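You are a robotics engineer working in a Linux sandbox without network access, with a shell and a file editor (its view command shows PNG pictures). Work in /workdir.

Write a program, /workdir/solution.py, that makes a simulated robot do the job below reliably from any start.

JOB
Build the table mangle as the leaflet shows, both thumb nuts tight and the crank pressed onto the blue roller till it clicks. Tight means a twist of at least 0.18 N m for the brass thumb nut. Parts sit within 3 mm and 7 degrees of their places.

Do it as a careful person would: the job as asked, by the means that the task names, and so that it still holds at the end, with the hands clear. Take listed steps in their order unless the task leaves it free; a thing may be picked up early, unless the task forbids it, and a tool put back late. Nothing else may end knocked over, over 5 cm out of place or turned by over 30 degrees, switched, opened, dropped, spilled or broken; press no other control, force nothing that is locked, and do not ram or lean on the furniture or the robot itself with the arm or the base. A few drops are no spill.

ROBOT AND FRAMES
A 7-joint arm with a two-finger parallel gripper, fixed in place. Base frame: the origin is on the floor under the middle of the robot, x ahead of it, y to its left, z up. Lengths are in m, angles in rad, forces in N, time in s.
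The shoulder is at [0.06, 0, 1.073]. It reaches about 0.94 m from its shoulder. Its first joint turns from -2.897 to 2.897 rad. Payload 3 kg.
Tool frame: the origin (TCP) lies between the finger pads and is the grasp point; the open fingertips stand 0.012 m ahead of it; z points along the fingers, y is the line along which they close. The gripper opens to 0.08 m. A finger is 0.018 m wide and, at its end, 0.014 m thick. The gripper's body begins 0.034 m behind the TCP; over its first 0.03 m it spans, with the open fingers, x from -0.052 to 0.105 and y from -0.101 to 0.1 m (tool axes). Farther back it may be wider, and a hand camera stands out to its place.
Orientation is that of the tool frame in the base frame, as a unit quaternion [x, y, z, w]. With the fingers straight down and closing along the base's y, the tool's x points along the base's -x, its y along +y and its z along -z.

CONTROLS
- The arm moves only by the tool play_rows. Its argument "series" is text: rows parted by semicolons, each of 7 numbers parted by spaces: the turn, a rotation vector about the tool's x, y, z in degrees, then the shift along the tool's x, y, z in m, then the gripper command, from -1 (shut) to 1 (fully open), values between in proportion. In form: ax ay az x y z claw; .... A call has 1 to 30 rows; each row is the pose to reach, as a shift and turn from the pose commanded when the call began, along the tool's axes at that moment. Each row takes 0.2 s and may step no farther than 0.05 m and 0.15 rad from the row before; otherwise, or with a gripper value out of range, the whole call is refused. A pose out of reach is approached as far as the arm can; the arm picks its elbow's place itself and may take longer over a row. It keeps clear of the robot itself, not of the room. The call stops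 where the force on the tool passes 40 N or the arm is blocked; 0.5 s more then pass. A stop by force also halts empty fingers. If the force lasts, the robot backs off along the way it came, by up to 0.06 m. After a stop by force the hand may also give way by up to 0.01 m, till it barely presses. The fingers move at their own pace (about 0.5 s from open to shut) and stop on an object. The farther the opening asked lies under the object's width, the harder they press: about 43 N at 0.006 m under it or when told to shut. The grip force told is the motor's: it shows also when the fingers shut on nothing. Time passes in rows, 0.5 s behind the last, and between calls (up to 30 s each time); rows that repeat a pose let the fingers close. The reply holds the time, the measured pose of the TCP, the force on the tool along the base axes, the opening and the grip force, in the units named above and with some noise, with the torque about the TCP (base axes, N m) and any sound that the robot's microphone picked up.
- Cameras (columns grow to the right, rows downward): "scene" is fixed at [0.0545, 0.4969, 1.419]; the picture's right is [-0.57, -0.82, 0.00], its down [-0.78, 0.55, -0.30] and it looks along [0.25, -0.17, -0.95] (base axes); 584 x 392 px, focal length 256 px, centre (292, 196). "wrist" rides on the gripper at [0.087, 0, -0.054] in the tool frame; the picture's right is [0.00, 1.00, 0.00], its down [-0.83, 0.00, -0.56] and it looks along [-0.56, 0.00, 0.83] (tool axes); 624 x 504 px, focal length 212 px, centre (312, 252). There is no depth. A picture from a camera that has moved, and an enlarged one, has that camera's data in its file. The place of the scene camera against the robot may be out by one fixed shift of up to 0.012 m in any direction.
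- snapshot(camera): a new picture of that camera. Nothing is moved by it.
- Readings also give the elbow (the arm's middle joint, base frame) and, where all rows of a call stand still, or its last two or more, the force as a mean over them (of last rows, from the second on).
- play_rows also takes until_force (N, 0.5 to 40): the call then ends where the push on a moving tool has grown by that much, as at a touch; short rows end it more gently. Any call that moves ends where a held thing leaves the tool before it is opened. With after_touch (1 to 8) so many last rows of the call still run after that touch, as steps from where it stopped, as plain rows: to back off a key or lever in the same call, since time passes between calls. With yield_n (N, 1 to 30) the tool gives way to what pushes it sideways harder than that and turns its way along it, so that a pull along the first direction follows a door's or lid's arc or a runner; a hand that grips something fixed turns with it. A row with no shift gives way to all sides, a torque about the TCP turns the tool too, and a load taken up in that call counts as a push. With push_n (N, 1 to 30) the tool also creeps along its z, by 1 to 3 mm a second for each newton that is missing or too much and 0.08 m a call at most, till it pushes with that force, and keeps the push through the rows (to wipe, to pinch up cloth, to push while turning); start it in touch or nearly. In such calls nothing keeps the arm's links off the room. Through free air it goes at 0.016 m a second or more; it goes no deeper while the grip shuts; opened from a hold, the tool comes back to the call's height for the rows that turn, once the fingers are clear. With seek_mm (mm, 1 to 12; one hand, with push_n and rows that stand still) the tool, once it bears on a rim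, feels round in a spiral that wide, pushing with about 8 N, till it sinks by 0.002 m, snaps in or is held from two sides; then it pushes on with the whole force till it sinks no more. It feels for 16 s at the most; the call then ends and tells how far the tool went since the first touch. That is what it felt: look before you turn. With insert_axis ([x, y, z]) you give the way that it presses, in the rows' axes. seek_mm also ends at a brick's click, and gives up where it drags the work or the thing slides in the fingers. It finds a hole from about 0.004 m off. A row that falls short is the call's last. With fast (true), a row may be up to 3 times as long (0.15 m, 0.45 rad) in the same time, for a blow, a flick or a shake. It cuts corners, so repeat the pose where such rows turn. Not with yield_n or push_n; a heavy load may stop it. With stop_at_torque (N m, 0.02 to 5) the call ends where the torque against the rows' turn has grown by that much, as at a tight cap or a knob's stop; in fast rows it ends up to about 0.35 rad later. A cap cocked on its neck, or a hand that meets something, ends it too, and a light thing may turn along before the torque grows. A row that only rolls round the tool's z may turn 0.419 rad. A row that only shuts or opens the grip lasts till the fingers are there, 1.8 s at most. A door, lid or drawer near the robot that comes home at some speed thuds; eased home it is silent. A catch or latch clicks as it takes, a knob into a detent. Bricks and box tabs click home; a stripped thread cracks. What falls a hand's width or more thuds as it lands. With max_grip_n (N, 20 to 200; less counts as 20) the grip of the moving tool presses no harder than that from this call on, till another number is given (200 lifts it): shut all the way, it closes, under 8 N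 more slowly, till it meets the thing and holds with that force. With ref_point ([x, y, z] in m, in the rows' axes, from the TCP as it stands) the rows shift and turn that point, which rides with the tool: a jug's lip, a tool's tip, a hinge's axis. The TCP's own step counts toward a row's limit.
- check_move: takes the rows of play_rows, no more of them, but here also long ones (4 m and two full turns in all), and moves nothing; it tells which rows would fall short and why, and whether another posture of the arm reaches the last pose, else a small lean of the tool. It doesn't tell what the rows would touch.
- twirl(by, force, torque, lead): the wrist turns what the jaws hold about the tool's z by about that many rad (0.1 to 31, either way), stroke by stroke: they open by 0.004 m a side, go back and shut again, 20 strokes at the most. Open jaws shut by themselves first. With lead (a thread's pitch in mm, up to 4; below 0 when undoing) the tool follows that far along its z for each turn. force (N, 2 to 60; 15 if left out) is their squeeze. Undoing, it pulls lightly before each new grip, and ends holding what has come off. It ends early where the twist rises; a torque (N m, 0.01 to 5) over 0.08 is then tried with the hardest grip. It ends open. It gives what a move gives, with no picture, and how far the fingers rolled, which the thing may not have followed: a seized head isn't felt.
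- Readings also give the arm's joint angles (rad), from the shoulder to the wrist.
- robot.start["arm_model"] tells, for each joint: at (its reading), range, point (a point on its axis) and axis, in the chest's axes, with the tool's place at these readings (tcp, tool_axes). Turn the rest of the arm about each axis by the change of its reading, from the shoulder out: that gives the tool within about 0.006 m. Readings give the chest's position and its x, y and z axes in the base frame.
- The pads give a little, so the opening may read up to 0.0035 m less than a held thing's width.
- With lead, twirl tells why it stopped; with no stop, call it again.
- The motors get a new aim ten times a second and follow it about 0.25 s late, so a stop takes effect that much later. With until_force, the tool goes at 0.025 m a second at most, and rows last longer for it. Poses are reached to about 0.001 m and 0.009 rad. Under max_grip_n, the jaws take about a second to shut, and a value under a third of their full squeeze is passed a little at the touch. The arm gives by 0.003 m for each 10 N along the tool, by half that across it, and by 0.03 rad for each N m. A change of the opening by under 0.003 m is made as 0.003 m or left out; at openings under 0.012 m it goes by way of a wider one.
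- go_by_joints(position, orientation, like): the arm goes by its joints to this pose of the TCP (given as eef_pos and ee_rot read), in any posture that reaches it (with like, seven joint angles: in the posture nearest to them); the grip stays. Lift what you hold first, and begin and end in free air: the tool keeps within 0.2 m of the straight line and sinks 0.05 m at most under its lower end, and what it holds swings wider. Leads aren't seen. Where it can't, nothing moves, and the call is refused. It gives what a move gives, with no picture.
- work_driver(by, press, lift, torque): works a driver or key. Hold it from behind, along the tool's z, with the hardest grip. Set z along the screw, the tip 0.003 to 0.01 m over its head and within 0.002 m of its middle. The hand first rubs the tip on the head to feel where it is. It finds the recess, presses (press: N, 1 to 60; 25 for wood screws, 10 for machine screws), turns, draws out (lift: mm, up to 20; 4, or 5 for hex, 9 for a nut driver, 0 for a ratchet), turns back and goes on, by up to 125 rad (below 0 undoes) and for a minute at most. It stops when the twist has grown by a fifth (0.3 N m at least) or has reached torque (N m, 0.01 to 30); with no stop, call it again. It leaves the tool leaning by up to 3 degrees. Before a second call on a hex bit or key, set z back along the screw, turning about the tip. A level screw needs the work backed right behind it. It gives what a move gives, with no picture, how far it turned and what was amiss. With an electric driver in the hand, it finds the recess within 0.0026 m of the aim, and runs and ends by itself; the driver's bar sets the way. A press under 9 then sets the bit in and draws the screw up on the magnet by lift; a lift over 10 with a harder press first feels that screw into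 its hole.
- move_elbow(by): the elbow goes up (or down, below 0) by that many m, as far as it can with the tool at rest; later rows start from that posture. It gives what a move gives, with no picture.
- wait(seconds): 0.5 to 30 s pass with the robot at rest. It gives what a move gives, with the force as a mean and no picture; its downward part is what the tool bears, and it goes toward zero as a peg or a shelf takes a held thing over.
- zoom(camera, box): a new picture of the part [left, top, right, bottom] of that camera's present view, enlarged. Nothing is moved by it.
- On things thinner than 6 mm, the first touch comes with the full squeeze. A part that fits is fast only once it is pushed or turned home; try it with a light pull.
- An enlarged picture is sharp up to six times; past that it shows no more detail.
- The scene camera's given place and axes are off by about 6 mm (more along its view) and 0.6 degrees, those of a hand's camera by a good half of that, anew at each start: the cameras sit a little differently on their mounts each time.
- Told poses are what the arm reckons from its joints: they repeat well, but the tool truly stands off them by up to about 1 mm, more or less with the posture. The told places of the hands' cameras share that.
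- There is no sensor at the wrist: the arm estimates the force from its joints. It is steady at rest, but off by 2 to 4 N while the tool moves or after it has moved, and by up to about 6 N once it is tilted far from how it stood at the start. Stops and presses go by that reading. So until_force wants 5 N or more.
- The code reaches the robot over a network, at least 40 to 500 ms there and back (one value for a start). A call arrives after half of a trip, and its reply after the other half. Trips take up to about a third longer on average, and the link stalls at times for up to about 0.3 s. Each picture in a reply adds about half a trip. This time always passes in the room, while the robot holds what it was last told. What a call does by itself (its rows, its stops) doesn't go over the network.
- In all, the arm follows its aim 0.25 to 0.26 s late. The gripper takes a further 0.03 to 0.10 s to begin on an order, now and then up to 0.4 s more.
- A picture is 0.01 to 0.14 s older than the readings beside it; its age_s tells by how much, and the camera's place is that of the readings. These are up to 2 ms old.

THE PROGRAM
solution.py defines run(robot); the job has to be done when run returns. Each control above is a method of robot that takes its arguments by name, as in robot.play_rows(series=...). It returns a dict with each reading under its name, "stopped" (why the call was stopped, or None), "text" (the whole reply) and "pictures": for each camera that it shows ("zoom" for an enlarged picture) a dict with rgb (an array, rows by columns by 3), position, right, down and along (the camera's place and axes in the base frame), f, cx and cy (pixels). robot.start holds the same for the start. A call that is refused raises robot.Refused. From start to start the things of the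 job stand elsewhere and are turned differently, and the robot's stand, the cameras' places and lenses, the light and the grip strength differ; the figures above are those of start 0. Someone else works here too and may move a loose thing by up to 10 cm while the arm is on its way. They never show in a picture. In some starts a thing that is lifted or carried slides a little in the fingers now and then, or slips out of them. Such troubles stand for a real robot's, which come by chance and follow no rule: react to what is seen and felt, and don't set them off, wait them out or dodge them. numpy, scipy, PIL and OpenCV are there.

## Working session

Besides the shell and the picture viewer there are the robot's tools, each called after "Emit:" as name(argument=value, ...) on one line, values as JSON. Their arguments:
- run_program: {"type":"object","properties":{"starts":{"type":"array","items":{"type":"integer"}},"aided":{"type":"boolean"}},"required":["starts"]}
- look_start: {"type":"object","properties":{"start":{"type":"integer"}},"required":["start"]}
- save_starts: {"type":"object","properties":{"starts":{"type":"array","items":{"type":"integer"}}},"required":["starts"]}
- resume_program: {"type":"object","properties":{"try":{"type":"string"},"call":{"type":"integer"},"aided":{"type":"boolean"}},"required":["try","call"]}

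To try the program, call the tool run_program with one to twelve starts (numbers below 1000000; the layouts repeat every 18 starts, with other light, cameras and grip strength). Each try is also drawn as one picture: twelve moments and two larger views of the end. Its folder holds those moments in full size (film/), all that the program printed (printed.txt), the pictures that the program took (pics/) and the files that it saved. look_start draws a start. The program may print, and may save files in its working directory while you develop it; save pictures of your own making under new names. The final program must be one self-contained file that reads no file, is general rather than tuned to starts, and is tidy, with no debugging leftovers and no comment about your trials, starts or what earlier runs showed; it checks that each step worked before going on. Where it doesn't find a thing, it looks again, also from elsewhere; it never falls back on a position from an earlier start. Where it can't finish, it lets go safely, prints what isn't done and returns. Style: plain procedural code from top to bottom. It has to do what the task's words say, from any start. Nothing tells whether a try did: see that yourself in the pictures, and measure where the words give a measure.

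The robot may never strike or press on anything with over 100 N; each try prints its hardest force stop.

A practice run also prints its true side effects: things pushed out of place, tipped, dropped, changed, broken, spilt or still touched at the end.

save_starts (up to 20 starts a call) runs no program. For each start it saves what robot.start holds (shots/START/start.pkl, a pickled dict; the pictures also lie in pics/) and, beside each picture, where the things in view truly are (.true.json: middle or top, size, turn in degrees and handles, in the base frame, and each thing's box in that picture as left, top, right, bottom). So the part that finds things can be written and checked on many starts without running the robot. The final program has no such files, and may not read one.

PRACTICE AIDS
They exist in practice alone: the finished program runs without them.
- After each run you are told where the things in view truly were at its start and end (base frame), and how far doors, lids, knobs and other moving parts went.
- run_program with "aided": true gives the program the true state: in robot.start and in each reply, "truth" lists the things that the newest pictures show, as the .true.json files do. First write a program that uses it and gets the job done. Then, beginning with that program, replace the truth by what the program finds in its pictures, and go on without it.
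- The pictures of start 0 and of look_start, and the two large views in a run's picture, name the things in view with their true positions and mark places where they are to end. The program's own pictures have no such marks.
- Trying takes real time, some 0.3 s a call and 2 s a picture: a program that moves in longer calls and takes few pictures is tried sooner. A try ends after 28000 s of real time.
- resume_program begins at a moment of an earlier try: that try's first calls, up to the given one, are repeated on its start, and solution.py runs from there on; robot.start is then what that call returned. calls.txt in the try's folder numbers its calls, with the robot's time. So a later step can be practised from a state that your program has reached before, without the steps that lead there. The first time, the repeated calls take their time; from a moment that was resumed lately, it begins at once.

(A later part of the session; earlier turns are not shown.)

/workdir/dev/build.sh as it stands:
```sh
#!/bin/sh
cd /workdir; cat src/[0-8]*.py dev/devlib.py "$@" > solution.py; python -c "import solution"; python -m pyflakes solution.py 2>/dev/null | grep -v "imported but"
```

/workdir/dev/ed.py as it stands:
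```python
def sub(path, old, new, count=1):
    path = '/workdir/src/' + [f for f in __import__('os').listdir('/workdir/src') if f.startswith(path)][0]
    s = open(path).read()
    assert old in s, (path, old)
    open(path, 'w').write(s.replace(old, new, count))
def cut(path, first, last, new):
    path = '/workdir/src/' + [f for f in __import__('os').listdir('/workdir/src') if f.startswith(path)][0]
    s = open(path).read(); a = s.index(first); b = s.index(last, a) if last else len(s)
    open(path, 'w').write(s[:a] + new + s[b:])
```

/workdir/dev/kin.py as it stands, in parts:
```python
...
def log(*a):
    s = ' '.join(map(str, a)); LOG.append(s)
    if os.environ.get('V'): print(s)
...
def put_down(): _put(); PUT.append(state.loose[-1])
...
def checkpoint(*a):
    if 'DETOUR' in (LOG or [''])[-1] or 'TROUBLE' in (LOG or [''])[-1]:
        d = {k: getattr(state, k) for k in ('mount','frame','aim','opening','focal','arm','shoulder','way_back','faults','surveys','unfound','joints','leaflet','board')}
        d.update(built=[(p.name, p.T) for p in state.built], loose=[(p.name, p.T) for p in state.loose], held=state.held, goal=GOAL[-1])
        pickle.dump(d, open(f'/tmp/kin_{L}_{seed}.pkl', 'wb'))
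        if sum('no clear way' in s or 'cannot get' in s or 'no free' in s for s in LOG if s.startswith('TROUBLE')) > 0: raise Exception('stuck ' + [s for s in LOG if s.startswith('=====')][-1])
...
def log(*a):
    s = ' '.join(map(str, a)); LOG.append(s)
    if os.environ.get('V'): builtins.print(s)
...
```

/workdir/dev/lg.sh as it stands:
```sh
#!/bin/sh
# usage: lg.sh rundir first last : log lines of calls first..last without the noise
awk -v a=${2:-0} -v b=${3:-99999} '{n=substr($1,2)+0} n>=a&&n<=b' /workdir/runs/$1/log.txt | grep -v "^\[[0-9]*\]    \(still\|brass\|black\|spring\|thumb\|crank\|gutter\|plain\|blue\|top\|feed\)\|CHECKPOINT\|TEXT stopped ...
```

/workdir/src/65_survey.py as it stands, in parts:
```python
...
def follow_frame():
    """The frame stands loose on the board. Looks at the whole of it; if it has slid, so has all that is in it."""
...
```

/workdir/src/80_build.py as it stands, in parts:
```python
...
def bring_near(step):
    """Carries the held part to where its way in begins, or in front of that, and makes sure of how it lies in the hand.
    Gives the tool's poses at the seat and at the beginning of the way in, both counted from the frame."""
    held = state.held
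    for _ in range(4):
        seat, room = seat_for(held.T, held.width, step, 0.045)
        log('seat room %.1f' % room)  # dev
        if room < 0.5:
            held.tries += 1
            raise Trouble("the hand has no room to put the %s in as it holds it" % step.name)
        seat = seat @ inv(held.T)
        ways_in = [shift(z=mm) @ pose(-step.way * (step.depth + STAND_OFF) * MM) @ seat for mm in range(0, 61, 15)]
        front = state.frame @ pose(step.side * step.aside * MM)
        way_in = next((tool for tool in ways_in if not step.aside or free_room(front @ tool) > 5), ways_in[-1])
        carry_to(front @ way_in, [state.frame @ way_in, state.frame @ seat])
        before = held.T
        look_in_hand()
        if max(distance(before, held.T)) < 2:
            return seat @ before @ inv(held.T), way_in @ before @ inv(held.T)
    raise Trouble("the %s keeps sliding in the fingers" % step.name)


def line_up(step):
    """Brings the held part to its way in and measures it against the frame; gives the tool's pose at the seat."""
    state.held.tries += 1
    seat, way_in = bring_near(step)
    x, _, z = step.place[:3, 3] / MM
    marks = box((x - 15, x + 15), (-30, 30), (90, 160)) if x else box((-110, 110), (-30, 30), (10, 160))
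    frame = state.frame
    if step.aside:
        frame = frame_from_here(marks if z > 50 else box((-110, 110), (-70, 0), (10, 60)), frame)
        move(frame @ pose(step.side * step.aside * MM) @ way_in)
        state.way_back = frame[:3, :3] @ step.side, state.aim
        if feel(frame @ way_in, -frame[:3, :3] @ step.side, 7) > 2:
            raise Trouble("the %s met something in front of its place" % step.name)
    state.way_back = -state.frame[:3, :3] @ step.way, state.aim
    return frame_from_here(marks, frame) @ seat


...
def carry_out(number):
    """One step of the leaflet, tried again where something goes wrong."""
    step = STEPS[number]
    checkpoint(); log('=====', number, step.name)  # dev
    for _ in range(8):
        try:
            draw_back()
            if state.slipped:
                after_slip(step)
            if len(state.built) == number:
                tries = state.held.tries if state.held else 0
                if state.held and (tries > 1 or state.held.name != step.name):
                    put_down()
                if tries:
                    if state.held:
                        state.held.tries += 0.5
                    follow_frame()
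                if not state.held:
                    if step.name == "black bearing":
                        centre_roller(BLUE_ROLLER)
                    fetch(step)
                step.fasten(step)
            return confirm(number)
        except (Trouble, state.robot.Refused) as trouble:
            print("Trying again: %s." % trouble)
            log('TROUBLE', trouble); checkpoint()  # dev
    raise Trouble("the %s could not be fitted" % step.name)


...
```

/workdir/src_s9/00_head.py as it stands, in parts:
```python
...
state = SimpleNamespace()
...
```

```bash
cd /workdir && python - <<'E'
exec(open('dev/ed.py').read())
sub('70','tries=0','mishaps=0')
sub('80','            held.tries += 1\n','')
sub('80','    state.held.tries += 1\n','')
cut('80','                tries = state.held.tries','                if not state.held:','''                mishaps = state.held.mishaps if state.held else 0
                if state.held and (mishaps > 1 or state.held.name != step.name):
                    put_down()
                if mishaps:
                    follow_frame()
''')
sub('80','''            log('TROUBLE', trouble); checkpoint()  # dev
''','''            if state.held:
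                state.held.mishaps += 1
            log('TROUBLE', trouble); checkpoint()  # dev
''')
E
grep -n "tries" src/*.py dev/kin.py; cat dev/kin.py; cat dev/kins.sh
```

```text
"""offline planning test: python dev/kin.py layout [seed] [drops]"""
exec(open('/workdir/dev/off.py').read())
import sys, traceback
L = int(sys.argv[1]); seed = int(sys.argv[2]) if len(sys.argv) > 2 else 0; drops = int(sys.argv[3]) if len(sys.argv) > 3 else 0
rng = np.random.default_rng(seed * 100 + L); LOG = []
def log(*a):
    s = ' '.join(map(str, a)); LOG.append(s)
    if os.environ.get('V'): print(s)
def settle(name, T):
    pts = SHAPES[name]['corners']; com = np.mean([s.mean(0) for s in SHAPES[name]['solids'][:1]], 0) if name in ('top bar', 'feed shelf', 'thumb nut') else middle_of(name)
    if name == 'black bearing': com = np.array([0, 0, .008])
    if name == 'crank': com = np.array([.022, .028, 0])
    eq = ConvexHull(pts).equations; d = -T[2, :3]
    for _ in range(30):
        t = -(eq[:, :3] @ com + eq[:, 3]) / np.maximum(eq[:, :3] @ d, 1e-9); d = eq[t.argmin(), :3]
    R = Rotation.align_vectors([-Z], [T[:3, :3] @ d])[0].as_matrix()
    T2 = pose(R=R) @ T
    if name.endswith('roller'): T2 = turn(Z, heading(T2[:, 0]))
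    if name == 'spring' and T2[2, 2] < -.5: T2 = T2 @ turn(X, 180)
    return resting(name, T2, apply(T, middle_of(name)))
S = pickle.load(open(f'/workdir/shots/{L}/start.pkl', 'rb'))
things = {}
for cam in 'scene', 'wrist':
    for t in json.load(open(f'/workdir/shots/{L}/pics/000_{cam}.true.json'))['things']: things[(t['name'], tuple(t['centre']))] = t
class Refused(Exception): pass
class Fake:
    start = S; Refused = Refused; w = None; n = 0
    def reply(s, T, q, width, **k):
        return dict({'eef_pos': T[:3, 3], 'ee_rot': Rotation.from_matrix(T[:3, :3]).as_quat(), 'joint angles': q, 'grip_width': width * MM, 'ft_force': [0, 0, 0], 'ft_torque': [0, 0, .5 * (state.opening == 0)], 'text': 'heard: snap\n' * (len(state.built) == 12 and not state.heard), 'stopped': None}, **k)
    def play_rows(s, series, **o):
        rows = [np.array(r.split(), float) for r in series.split(';')]; q = state.joints; T = state.aim
        for r in rows:
            T1 = state.aim @ pose(r[3:6], Rotation.from_rotvec(np.radians(r[:3])).as_matrix())
            mm, dg = distance(T, T1); assert mm < 50.01 and dg < 8.6, (mm, dg)
            q1, m = track([T1], q); s.n += 1
            if m < -0.0: log('!! LIMIT', q1.round(2), on_board(T1[:3, 3]).round()); return s.reply(T, q, state.width, text='out of reach')
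            q, T = q1, T1
            room = least_room(PALM, T, ground() + [(FRAME, state.frame)] + placed(state.built + state.loose))
            if room < 0.5: log('!! PALM %.1f' % room, on_board(T[:3, 3]).round())
            if state.held and drops and 'until_force' not in o and len(rows) > 2 and rng.random() < drops / 450:
                name = state.held.name; P = T @ state.held.T; h = on_board(P[:3, 3])[2]
                for _ in range(200):
                    spot = apply(P, middle_of(name)) + np.r_[rng.normal(0, (10 + h / 4 + _) * MM, 2), 0]
                    R = pose(R=Rotation.from_rotvec(rng.normal(0, min(h / 100, 2) * (1 if name in SMALL or name == 'crank' else .25), 3)).as_matrix()) @ P
                    Q = settle(name, pose(spot - R[:3, :3] @ middle_of(name), R[:3, :3]))
                    if least_room(SHAPES[name], Q, standing() + ground()[2:]) > -1 and on_board(spot)[1] > -300: break
                HIDDEN.append(Part(name, Q)); log('!  DROP', name, on_board(spot).round(), 'lean %.0f' % lean_of(name, Q))
                return s.reply(T, q, 0, stopped='left', text='left the tool')
        return s.reply(T, q, max(state.opening, s.w) if state.opening == 0 else state.opening)
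    def move_elbow(s, by): return s.reply(state.aim, elbow_up(state.aim)[0][0], state.width)
    def go_by_joints(s, position, orientation, like): log('!  SWING', np.round(like, 1), state.joints.round(1)); return s.reply(pose(position, Rotation.from_quat(orientation).as_matrix()), np.array(like), state.width)
    def wait(s, seconds): return s.reply(state.aim, state.joints, state.width)
    def twirl(s, **k): return s.reply(state.aim, state.joints, 38, stopped='twist')
robot = Fake(); begin(robot)
F = [t for t in things.values() if 'frame' in t['name']][0]
state.frame = state.board = pose([*F['centre'][:2], .729]) @ turn(Z, F['yaw']) @ shift(0, 9, 0)
state.leaflet = [(LEAFLET_STAND, state.board @ shift(40, 110, -9))]
HIDDEN = []
for t in things.values():
    n = NAME.get(t['name'], t['name'])
    if n not in SHAPES: continue
    R = turn(Z, t['yaw'] + 90 * n.endswith('roller'))
    if n == 'blue roller': R = state.frame @ turn(Z, 0); R = pose(R=R[:3, :3])
    if n == 'crank': R = turn(Z, t['yaw'] + 90 * seed) @ turn(X, 180 * (seed % 2))
    elif not n.endswith('roller'): R = R @ turn(X if n != 'top bar' else Y, t['tilt'])
    T = resting(n, R, np.array(t['centre'])); HIDDEN.append(Part(n, T))
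names = [s.name for s in STEPS]
for p in HIDDEN: names.remove(p.name)
for n in names:
    while True:
        T = resting(n, turn(Z, rng.uniform(0, 360)), apply(state.board, np.array([rng.uniform(-380, 100), rng.uniform(-260, -100), 0]) * MM))
        if least_room(SHAPES[n], T, placed(HIDDEN)) > 8: HIDDEN.append(Part(n, T)); break
def photo(*a): return SimpleNamespace(camera=state.tool @ CAMERA, screens=[])
def find_frame(): glide(state.board @ shift(0, -60, 290) @ pointing_down(-90))
def survey():
    state.opening = 80; survey_views((0, -70, 70)[state.surveys % 3]); state.surveys += 1
    while HIDDEN:
        p = HIDDEN.pop()
        if p.name not in LARGE: look_at(centre_of(p), 36, needed=False)
        state.loose.append(p)
    state.unfound = missing()
def locate(part):
    look_at(centre_of(part), radius_of(part.name) + 10, part)
    if getattr(part, 'seen', 0) == 0 and part in PUT: part.T = settle(part.name, part.T); log('   lies', part.name, 'lean %.0f' % lean_of(part.name, part.T)); PUT.remove(part)
    return True
PUT = []; _put = put_down
def put_down(): _put(); PUT.append(state.loose[-1])
def check_again(part): return np.eye(4)
def look_in_hand(): pass
def frame_from_here(m, f): return f
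_close = close_on
def close_on(tool, back, width): robot.w = width; _close(tool, back, width)
def measure(part, step):
    if part.name == 'crank': part.T = state.frame @ step.place @ turn(X, -90)
    if part.name == 'brass bearing': part.T = state.frame @ step.place
    look_at(centre_of(part), radius_of(part.name) + (22 if part.name in SMALL else 0), part); return np.zeros(3), 0
def standing_out(v): return None
def frame_in(*a): return state.frame, 1
def fit(shape, T, *a, **k): return T, 1, None
def best_fit(shape, G, *a, **k): return G[0], 1, None
def search(*a): return []
def show(*a): pass
def keep_views(*a): pass
_off = off_its_peg
def off_its_peg(step): _off(step); OFF.append(1); return len(OFF) % 2
OFF = []
def after_slip(step): state.slipped = None
def print(*a): log('PRINT', *a)
def checkpoint(*a):
    if 'DETOUR' in (LOG or [''])[-1] or 'TROUBLE' in (LOG or [''])[-1]:
        d = {k: getattr(state, k) for k in ('mount','frame','aim','opening','focal','arm','shoulder','way_back','faults','surveys','unfound','joints','leaflet','board')}
        d.update(built=[(p.name, p.T) for p in state.built], loose=[(p.name, p.T) for p in state.loose], held=state.held, goal=GOAL[-1])
        pickle.dump(d, open(f'/tmp/kin_{L}_{seed}.pkl', 'wb'))
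        if sum('no clear way' in s or 'cannot get' in s or 'no free' in s for s in LOG if s.startswith('TROUBLE')) > 0: raise Exception('stuck ' + [s for s in LOG if s.startswith('=====')][-1])
GOAL = []; _travel = travel
def travel(g, *a): GOAL.append(g); _travel(g, *a)
import builtins; t0 = time.time()
def log(*a):
    s = ' '.join(map(str, a)); LOG.append(s)
    if os.environ.get('V'): builtins.print(s)
try:
    find_frame()
    for k in range(len(STEPS)):
        carry_out(k)
        if k in (4, 12): slide_roller(state.built[4], 0.5); follow_frame()
    inspect(); clear_hand(); res = 'OK'
except Trouble as e: res = 'FAIL %s' % e
except Exception: res = 'CRASH ' + traceback.format_exc()[-(700 if 'stuck' not in traceback.format_exc()[-60:] else 45):].strip()
builtins.print('#', L, seed, res, 'rows', robot.n, 'cpu %.0f' % (time.time() - t0), 'detours', sum('DETOUR' in s for s in LOG), 'putdowns', [' '.join(s.split()[2:4]) for s in LOG if s.startswith('put down')],
    'seat', [float(s.split()[-1]) for s in LOG if s.startswith('seat room') and float(s.split()[-1]) < 4])
for s in [s for s in LOG if s.startswith('!') or s.startswith('TROUBLE') and 'slipped' not in s][:5]: builtins.print('     ', s[:150])
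#!/bin/sh
# usage: kins.sh out seed drops layouts...
export OMP_NUM_THREADS=1 OPENBLAS_NUM_THREADS=1; out=$1; seed=$2; drops=$3; shift 3; cd /workdir
echo "$@" | tr ' ' '\n' | xargs -P 2 -I{} python dev/kin.py {} $seed $drops > $out 2>&1
```

```bash
cd /workdir && sh dev/build.sh && sh dev/kins.sh /tmp/k1 0 0 0 10 && cat /tmp/k1
```

```text
(no output)
```

Emit:
run_program(starts=[77,83,82,72], aided=true)

```text
start 77: the program ran to its end; ended at 2481 s after 1037 calls; force stops 1, the hardest at 40 N; side effects: none; picture: runs/036_start77/film.png
truly, at the start (base frame, m): table mangle frame middle [0.491, 0.517, 0.808], turned -45.0 degrees; mangle gutter middle [0.418, 0.294, 0.737], turned 16.0 degrees; plain roller middle [0.728, 0.308, 0.748], turned -134.0 degrees; drive roller middle [0.683, 0.247, 0.748], turned -137.0 degrees; brass bearing middle [0.206, 0.446, 0.736], turned 26.0 degrees; black bearing middle [0.134, 0.469, 0.736], turned -106.0 degrees; coil spring middle [0.333, 0.6, 0.741], turned -45.0 degrees; brass bearing middle [0.28, 0.488, 0.736], turned -155.0 degrees; black bearing middle [0.068, 0.54, 0.738], turned 178.0 degrees; coil spring middle [0.118, 0.721, 0.741], turned 150.0 degrees; mangle top bar middle [0.32, 0.721, 0.742], turned -45.0 degrees; feed shelf middle [0.1, 0.61, 0.757], turned -52.0 degrees; brass thumb nut middle [0.26, 0.609, 0.737], turned -25.0 degrees; brass thumb nut middle [0.27, 0.67, 0.737], turned 22.0 degrees; black roller crank middle [0.58, 0.145, 0.739], turned -169.0 degrees
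truly, at the end (base frame, m): table mangle frame middle [0.49, 0.516, 0.808], turned -45.0 degrees; mangle gutter middle [0.497, 0.523, 0.749], turned 135.0 degrees; plain roller middle [0.497, 0.522, 0.78], turned 45.0 degrees; drive roller middle [0.505, 0.514, 0.818], turned -135.0 degrees; black bearing middle [0.566, 0.452, 0.837], turned -45.0 degrees; coil spring middle [0.565, 0.451, 0.851], turned 79.0 degrees; black bearing middle [0.425, 0.593, 0.837], turned -45.0 degrees; mangle top bar middle [0.497, 0.523, 0.876], turned 135.0 degrees; feed shelf middle [0.46, 0.486, 0.769], turned -45.0 degrees; brass thumb nut middle [0.44, 0.607, 0.879], turned -52.0 degrees; brass thumb nut middle [0.553, 0.438, 0.879], turned -2.0 degrees; black roller crank middle [0.608, 0.412, 0.79], turned 45.0 degrees; grey work board middle [0.439, 0.423, 0.732], turned -45.0 degrees; mangle leaflet middle [0.672, 0.607, 0.853], turned -43.0 degrees
Trying again: the gutter met something in front of its place.
Trying again: the gutter met something in front of its place.
Trying again: the jaws did not close on the part as they should.
Trying again: the black bearing has slipped out of the fingers.
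Trying again: the black bearing is no longer where it was.
Trying again: the hand has no room to put the black bearing in as it holds it.
Trying again: the hand has no room to put the black bearing in as it holds it.
Trying again: the hand has no room to put the black bearing in as it holds it.
Trying again: the hand has no room to put the black bearing in as it holds it.
Trying again: the spring has slipped out of the fingers.
Trying again: the jaws did not close on the part as they should.
Trying again: no spring was found.
Trying again: no spring was found.
Trying again: no spring was found.
Trying again: the spring has slipped out of the fingers.
Not done: the spring may not sit in its place.

start 83: the program ran to its end; ended at 2065 s after 837 calls; force stops 1, the hardest at 40 N; side effects: none; picture: runs/036_start83/film.png
truly, at the start (base frame, m): table mangle frame middle [0.412, -0.459, 0.808], turned -135.0 degrees; mangle gutter middle [0.187, -0.447, 0.737], turned 72.0 degrees; plain roller middle [0.203, -0.696, 0.748], turned 136.0 degrees; drive roller middle [0.142, -0.651, 0.748], turned 133.0 degrees; brass bearing middle [0.233, -0.232, 0.732], turned 60.0 degrees; black bearing middle [0.562, -0.056, 0.741], turned -135.0 degrees; coil spring middle [0.495, -0.301, 0.741], turned -135.0 degrees; brass bearing middle [0.486, -0.171, 0.736], turned 36.0 degrees; black bearing middle [0.695, -0.148, 0.738], turned 104.0 degrees; coil spring middle [0.443, -0.019, 0.728], turned 46.0 degrees; mangle top bar middle [0.615, -0.288, 0.742], turned -135.0 degrees; feed shelf middle [0.414, -0.15, 0.757], turned 47.0 degrees; brass thumb nut middle [0.514, -0.133, 0.737], turned 172.0 degrees; brass thumb nut middle [0.434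, -0.27, 0.737], turned 142.0 degrees; black roller crank middle [0.047, -0.629, 0.739], turned -32.0 degrees
truly, at the end (base frame, m): table mangle frame middle [0.411, -0.458, 0.808], turned -136.0 degrees; mangle gutter middle [0.418, -0.464, 0.749], turned 44.0 degrees; plain roller middle [0.418, -0.464, 0.78], turned -46.0 degrees; drive roller middle [0.41, -0.472, 0.818], turned 134.0 degrees; brass bearing middle [0.346, -0.536, 0.766], turned 44.0 degrees; black bearing middle [0.488, -0.395, 0.837], turned -136.0 degrees; brass bearing middle [0.49, -0.394, 0.766], turned -136.0 degrees; black bearing middle [0.346, -0.534, 0.837], turned 45.0 degrees; mangle top bar middle [0.417, -0.465, 0.876], turned -136.0 degrees; feed shelf middle [0.381, -0.428, 0.769], turned -136.0 degrees; brass thumb nut middle [0.332, -0.521, 0.879], turned -105.0 degrees; brass thumb nut middle [0.503, -0.409, 0.879], turned 107.0 degrees; black roller crank middle [0.308, -0.574, 0.789], turned -45.0 degrees; grey work board middle [0.318, -0.406, 0.732], turned -135.0 degrees; mangle leaflet middle [0.52, -0.623, 0.853], turned -137.0 degrees
Trying again: the brass bearing has slipped out of the fingers.
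Trying again: the hand has no room to put the brass bearing in as it holds it.
Trying again: the hand has no room to put the brass bearing in as it holds it.
Trying again: the spring did not go in.
Trying again: the spring did not go in.
The mangle is built.

start 82: the program ran to its end; ended at 1615 s after 730 calls; force stops 0; side effects: none; picture: runs/036_start82/film.png
truly, at the start (base frame, m): table mangle frame middle [0.49, 0.52, 0.808], turned -46.0 degrees; mangle gutter middle [0.443, 0.246, 0.737], turned -32.0 degrees; plain roller middle [0.725, 0.309, 0.748], turned -134.0 degrees; drive roller middle [0.679, 0.249, 0.748], turned -138.0 degrees; brass bearing middle [0.226, 0.584, 0.736], turned -69.0 degrees; black bearing middle [0.294, 0.59, 0.741], turned 31.0 degrees; coil spring middle [0.334, 0.605, 0.741], turned -46.0 degrees; brass bearing middle [0.134, 0.667, 0.736], turned -31.0 degrees; black bearing middle [0.052, 0.544, 0.732], turned 54.0 degrees; coil spring middle [0.377, 0.474, 0.741], turned 9.0 degrees; mangle top bar middle [0.331, 0.707, 0.742], turned 125.0 degrees; feed shelf middle [0.156, 0.558, 0.757], turned -46.0 degrees; brass thumb nut middle [0.23, 0.453, 0.737], turned 138.0 degrees; brass thumb nut middle [0.357, 0.515, 0.737], turned -76.0 degrees; black roller crank middle [0.498, 0.337, 0.739], turned -123.0 degrees
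truly, at the end (base frame, m): table mangle frame middle [0.489, 0.519, 0.808], turned -46.0 degrees; mangle gutter middle [0.495, 0.525, 0.749], turned -46.0 degrees; plain roller middle [0.496, 0.525, 0.78], turned 44.0 degrees; drive roller middle [0.504, 0.517, 0.818], turned -136.0 degrees; brass bearing middle [0.427, 0.598, 0.766], turned 135.0 degrees; black bearing middle [0.427, 0.597, 0.837], turned -46.0 degrees; brass bearing middle [0.566, 0.453, 0.766], turned -47.0 degrees; black bearing middle [0.564, 0.453, 0.837], turned 134.0 degrees; mangle top bar middle [0.496, 0.525, 0.876], turned -46.0 degrees; feed shelf middle [0.458, 0.489, 0.769], turned -46.0 degrees; brass thumb nut middle [0.551, 0.439, 0.879], turned 20.0 degrees; brass thumb nut middle [0.441, 0.612, 0.879], turned -122.0 degrees; black roller crank middle [0.605, 0.414, 0.79], turned 44.0 degrees; grey work board middle [0.437, 0.427, 0.732], turned -46.0 degrees; mangle leaflet middle [0.647, 0.687, 0.853], turned -39.0 degrees
Trying again: the gutter met something in front of its place.
Trying again: the gutter met something in front of its place.
Trying again: the black bearing is no longer where it was.
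Not done: the spring may not sit in its place.

start 72: the program ran to its end; ended at 1434 s after 695 calls; force stops 0; side effects: none; picture: runs/036_start72/film.png
truly, at the start (base frame, m): table mangle frame middle [0.483, 0.525, 0.808], turned -45.0 degrees; mangle gutter middle [0.407, 0.332, 0.737], turned -172.0 degrees; plain roller middle [0.721, 0.318, 0.748], turned -133.0 degrees; drive roller middle [0.676, 0.257, 0.748], turned -137.0 degrees; brass bearing middle [0.231, 0.585, 0.736], turned 159.0 degrees; black bearing middle [0.153, 0.683, 0.745], turned 179.0 degrees; coil spring middle [0.325, 0.608, 0.741], turned -45.0 degrees; brass bearing middle [0.226, 0.409, 0.736], turned 44.0 degrees; black bearing middle [0.124, 0.734, 0.741], turned 31.0 degrees; coil spring middle [0.081, 0.653, 0.741], turned 24.0 degrees; mangle top bar middle [0.298, 0.759, 0.742], turned -39.0 degrees; feed shelf middle [0.148, 0.559, 0.757], turned -45.0 degrees; brass thumb nut middle [0.069, 0.711, 0.73], turned 50.0 degrees; brass thumb nut middle [0.302, 0.552, 0.737], turned -6.0 degrees; black roller crank middle [0.508, 0.134, 0.74], turned -172.0 degrees; grey work board middle [0.431, 0.431, 0.732], turned -45.0 degrees
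truly, at the end (base frame, m): table mangle frame middle [0.483, 0.525, 0.808], turned -45.0 degrees; mangle gutter middle [0.488, 0.532, 0.749], turned 135.0 degrees; plain roller middle [0.489, 0.531, 0.78], turned 45.0 degrees; drive roller middle [0.498, 0.524, 0.818], turned -135.0 degrees; brass bearing middle [0.56, 0.461, 0.766], turned 134.0 degrees; black bearing middle [0.419, 0.602, 0.837], turned 135.0 degrees; brass bearing middle [0.418, 0.603, 0.766], turned -45.0 degrees; black bearing middle [0.559, 0.461, 0.837], turned -45.0 degrees; mangle top bar middle [0.489, 0.532, 0.876], turned -45.0 degrees; feed shelf middle [0.452, 0.495, 0.769], turned -45.0 degrees; brass thumb nut middle [0.546, 0.447, 0.879], turned -68.0 degrees; brass thumb nut middle [0.433, 0.617, 0.879], turned -34.0 degrees; black roller crank middle [0.602, 0.423, 0.79], turned 45.0 degrees; grey work board middle [0.431, 0.431, 0.732], turned -45.0 degrees
Trying again: the spring did not go in.
Trying again: the spring did not go in.
The mangle is built.
```

```bash
cd /workdir; sh dev/lg.sh 036_start77 58 135 200; sh dev/lg.sh 036_start82 60 125 200 | head -40
```

```text
[60] match gutter 0.91 [ 109. -219.    6.] lean 4 truth gutter T0 [ 0.6 -2.2 -1.6]
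[60] grip gutter [-39.  26.  17.] [0. 1. 0.] tilt 0 17
[62] hover fit 0.86 [ 0.1  1.1  1.2 -0.4  0.3 -0.1]
[64] feel 30.0 left 0.1 F [1.8 0.6 1.8] None [ 0.2  0.1  0.1 -0.1  0.1  0.1]
[65] gripped w 2.4 of 3.0 F [1.7 0.5 1.7] [ 0.1 -0.2  0.1 -0.   0.2  0.1]
[66] in hand 0.72/0.79 w 2.4 [ 0.4 -0.4  0.6  0.2 -0.  -0. ] [ 2.5 -0.2  3.3 -0.   0.3 -0. ]
[67] seat room 3.0
[70] in hand 0.75/0.75 w 2.4 [0.  0.  0.  0.1 0.1 0.1] [-1.9  0.1  0.2  0.5  0.4 -0. ]
[71] frame here 0.86 [ 0.1  0.3 -0.3 -0.1  0.  -0. ]
[75] feel 75.0 left 56.4 F [ 1.1 -2.4 -0.6] STOP [  0.4 -56.4  -0.1   0.    0.1  -0.1]
[76] feel 56.4 left 56.2 F [ 0.1 -1.3 -2. ] STOP [ -0.1 -56.2  -0.4  -0.2  -0.   -0.6]
[76] TROUBLE the gutter met something in front of its place
[77] seat room 3.1
[79] in hand 0.72/0.76 w 2.4 [-0.   0.   0.   0.1 -0.   0. ] [-1.7  0.2  0.2  0.4  0.2 -0.2]
[80] frame here 0.86 [ 0.3  0.3 -0.1 -0.   0.  -0. ]
[84] feel 75.0 left 56.2 F [-0.6 -3.   0.2] STOP [  0.1 -56.2  -0.6  -0.3   0.2  -0.3]
[85] feel 56.2 left 55.9 F [ 0.1 -3.8 -0.1] STOP [ -0.1 -55.9  -0.6  -0.    0.1  -0.4]
[85] TROUBLE the gutter met something in front of its place
[86] put down gutter [  84.89 -224.84   18.37] tilt 0 lean 1
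[88] feel 20.0 left 1.0 F [-1.3 -2.3  3.8] None [ 0.4  1.   1.  -0.1 -0.1 -0.3]
[92] whole frame 0.84 [-0.  -0.2  0.2  0.   0.   0. ]
[96] match gutter 0.92 [  42. -208.    8.] lean 0 truth gutter T0 [ 0.5 -0.8 -0.3]
[96] grip gutter [-39.  26.  17.] [0. 1. 0.] tilt 0 17
[98] hover fit 0.76 [ 0.5 -0.  -0.6 -0.5  0.1  0.2]
[100] feel 30.0 left -0.0 F [ 3.  -1.3  1. ] None [ 0.4  1.1 -0.   0.2 -0.2 -0.1]
[101] gripped w 2.4 of 3.0 F [ 3.1 -1.3  1.1] [ 1.   0.5 -0.  -0.  -0.3 -0.1]
[102] in hand 0.73/0.78 w 2.4 [ 0.4 -0.  -0.  -0.1 -0.1 -0.3] [ 0.7 -0.1  0.  -0.7 -0.4 -0.1]
[103] seat room 2.2
[105] in hand 0.67/0.71 w 2.4 [ 0.  0. -0. -0. -0.  0.] [-1.4 -0.1  1.1  0.5  0.3  0.1]
[106] frame here 0.84 [ 0.1  0.4 -0.1 -0.   0.  -0. ]
[114] feel 75.0 left -0.2 F [ 0.1 -1.   0.7] None [ 0.2  0.2 -0.7  0.2 -0.1  0.1]
[115] frame here 0.82 [-0.2 -0.1  0.2 -0.   0.  -0. ]
[118] feel 25.8 left -0.1 F [ 0.9 -0.4 -0.3] None [-0.1  0.5 -0.1  0.2 -0.1  0.1]
[124] SITS gutter 0.85 [ 0.   0.7 -0.1] 0.9 truth [-0.8  0.2  1. ] T0 frame [-0.3 -0.2 -0. ]
[124] ===== 1 brass bearing
[128] match brass bearing 0.90 [-128. -180.    8.] lean 0 truth brass bearing T0 [-0.2 -0.3  1.4]
[128] grip brass bearing [ 0 -3  7] [1. 0. 0.] tilt 10 37
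[130] hover fit 0.94 [ 0.1  0.5  0.   0.7  0.4 -0.2]
[132] feel 30.0 left -0.7 F [ 1.  -1.8  0.8] None [ 0.5  0.9 -0.7 -0.  -0.2  0.2]
[133] gripped w 22.9 of 23.0 F [ 1.1 -1.6  0.5] [ 1.1  0.4 -0.5 -0.2 -0.1  0.2]
[134] in hand 0.89/0.91 w 22.9 [ 0.   0.   0.1  0.  -0.1 -0.1] [-0.6 -0.1  0.6  0.3 -1.1 -0.1]
[135] seat room 6.2
[63] match gutter 0.89 [ 164. -233.    8.] lean 0 truth gutter T0 [-1.1 -0.7 -0.5]
[63] grip gutter [47.  0. 20.] [0. 1. 0.] tilt 8 69.4
[65] hover fit 0.83 [ 1.   0.1 -0.2  0.  -0.1  0.4]
[67] feel 30.0 left -0.2 F [ 0.1 -0.5  1.3] None [-0.2  0.2 -0.2 -0.2  0.1 -0.1]
[68] gripped w 55.4 of 55.4 F [ 0.  -0.3  1.4] [-0.2  0.2 -0.2 -0.   0.2 -0.1]
[69] in hand 0.73/0.81 w 55.4 [ 0.5  0.1 -0.4  0.   0.3 -0.2] [-1.9  0.1 -1.2  0.1 -0.5 -0.4]
[70] seat room 5.7
[72] in hand 0.73/0.88 w 55.4 [ 0.   0.  -0.  -0.   0.1  0.1] [-2.4  0.  -0.2 -0.1 -2.5 -0.1]
[72] seat room 4.5
[74] in hand 0.87/0.88 w 55.4 [ 0.  0.  0. -0. -0. -0.] [ 0.2  0.1 -0.1 -0.1  0.1 -0. ]
[75] frame here 0.69 [-0.3  0.4 -0.4 -0.1 -0.1 -0.1]
[79] feel 75.0 left 55.5 F [-2.8 -0.9 -0.7] STOP [ -0.3 -55.5  -0.4  -0.1   0.1   0.3]
[80] feel 55.5 left 55.4 F [-3.7 -1.   0. ] STOP [ -0.2 -55.4  -0.3  -0.1   0.1   0.3]
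[80] TROUBLE the gutter met something in front of its place
[83] whole frame 0.85 [-0.   0.1 -0.1 -0.1  0.   0. ]
[83] seat room 4.5
[86] in hand 0.88/0.85 w 55.4 [ 0.  0.  0. -0.  0. -0.] [ 0.1  0.   0.1 -0.1  0.2 -0.1]
[87] frame here 0.74 [-0.1  0.4 -0.2 -0.1 -0.1 -0.1]
[91] feel 75.0 left 55.3 F [-1.9  1.1  0.2] STOP [ -0.1 -55.3   0.1  -0.3  -0.    0.3]
[92] feel 55.3 left 55.2 F [-0.8  0.1 -0.8] STOP [ -0.1 -55.2  -0.1  -0.   -0.3  -0.3]
[92] TROUBLE the gutter met something in front of its place
[93] put down gutter [ -37.18 -198.45   21.31] tilt 10 lean 0
[95] feel 20.0 left 0.9 F [-0.6  0.2  0.8] None [ 0.1  0.1  0.9 -0.1 -0.3  0.2]
[100] whole frame 0.84 [-0.3  0.1 -0.2 -0.1 -0.  -0.1]
[104] match gutter 0.95 [   8. -210.    7.] lean 0 truth gutter T0 [-0.4 -0.6 -0.7]
[104] grip gutter [47.  0. 20.] [0. 1. 0.] tilt 8 69.4
[106] hover fit 0.87 [ 0.5 -0.1 -0.1  0.3  0.2  0. ]
[108] feel 30.0 left -0.0 F [-1.6  0.6  0.1] None [-0.1  0.  -0.   0.1 -0.1 -0. ]
[109] gripped w 55.4 of 55.4 F [-1.7  0.9 -0.4] [-0.2  0.1  0.2  0.2 -0.2 -0. ]
[110] in hand 0.78/0.81 w 55.4 [ 0.1 -0.  -0.3  0.   0.1  0. ] [ 0.1  0.  -1.   0.1 -0.3 -0.1]
[111] seat room 5.9
[113] in hand 0.86/0.91 w 55.4 [ 0.   0.1  0.  -0.   0.   0.1] [-2.8 -0.   0.3  0.2 -1.5  0. ]
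[114] frame here 0.77 [-0.2  0.6 -0.1 -0.1 -0.1 -0.1]
[122] feel 75.0 left -0.6 F [-1.8  0.7 -2.2] None [-0.5  0.6  0.6  0.1 -0.   0.1]
[123] frame here 0.85 [-0.4  0.6  0.4 -0.1 -0.1 -0.2]
```

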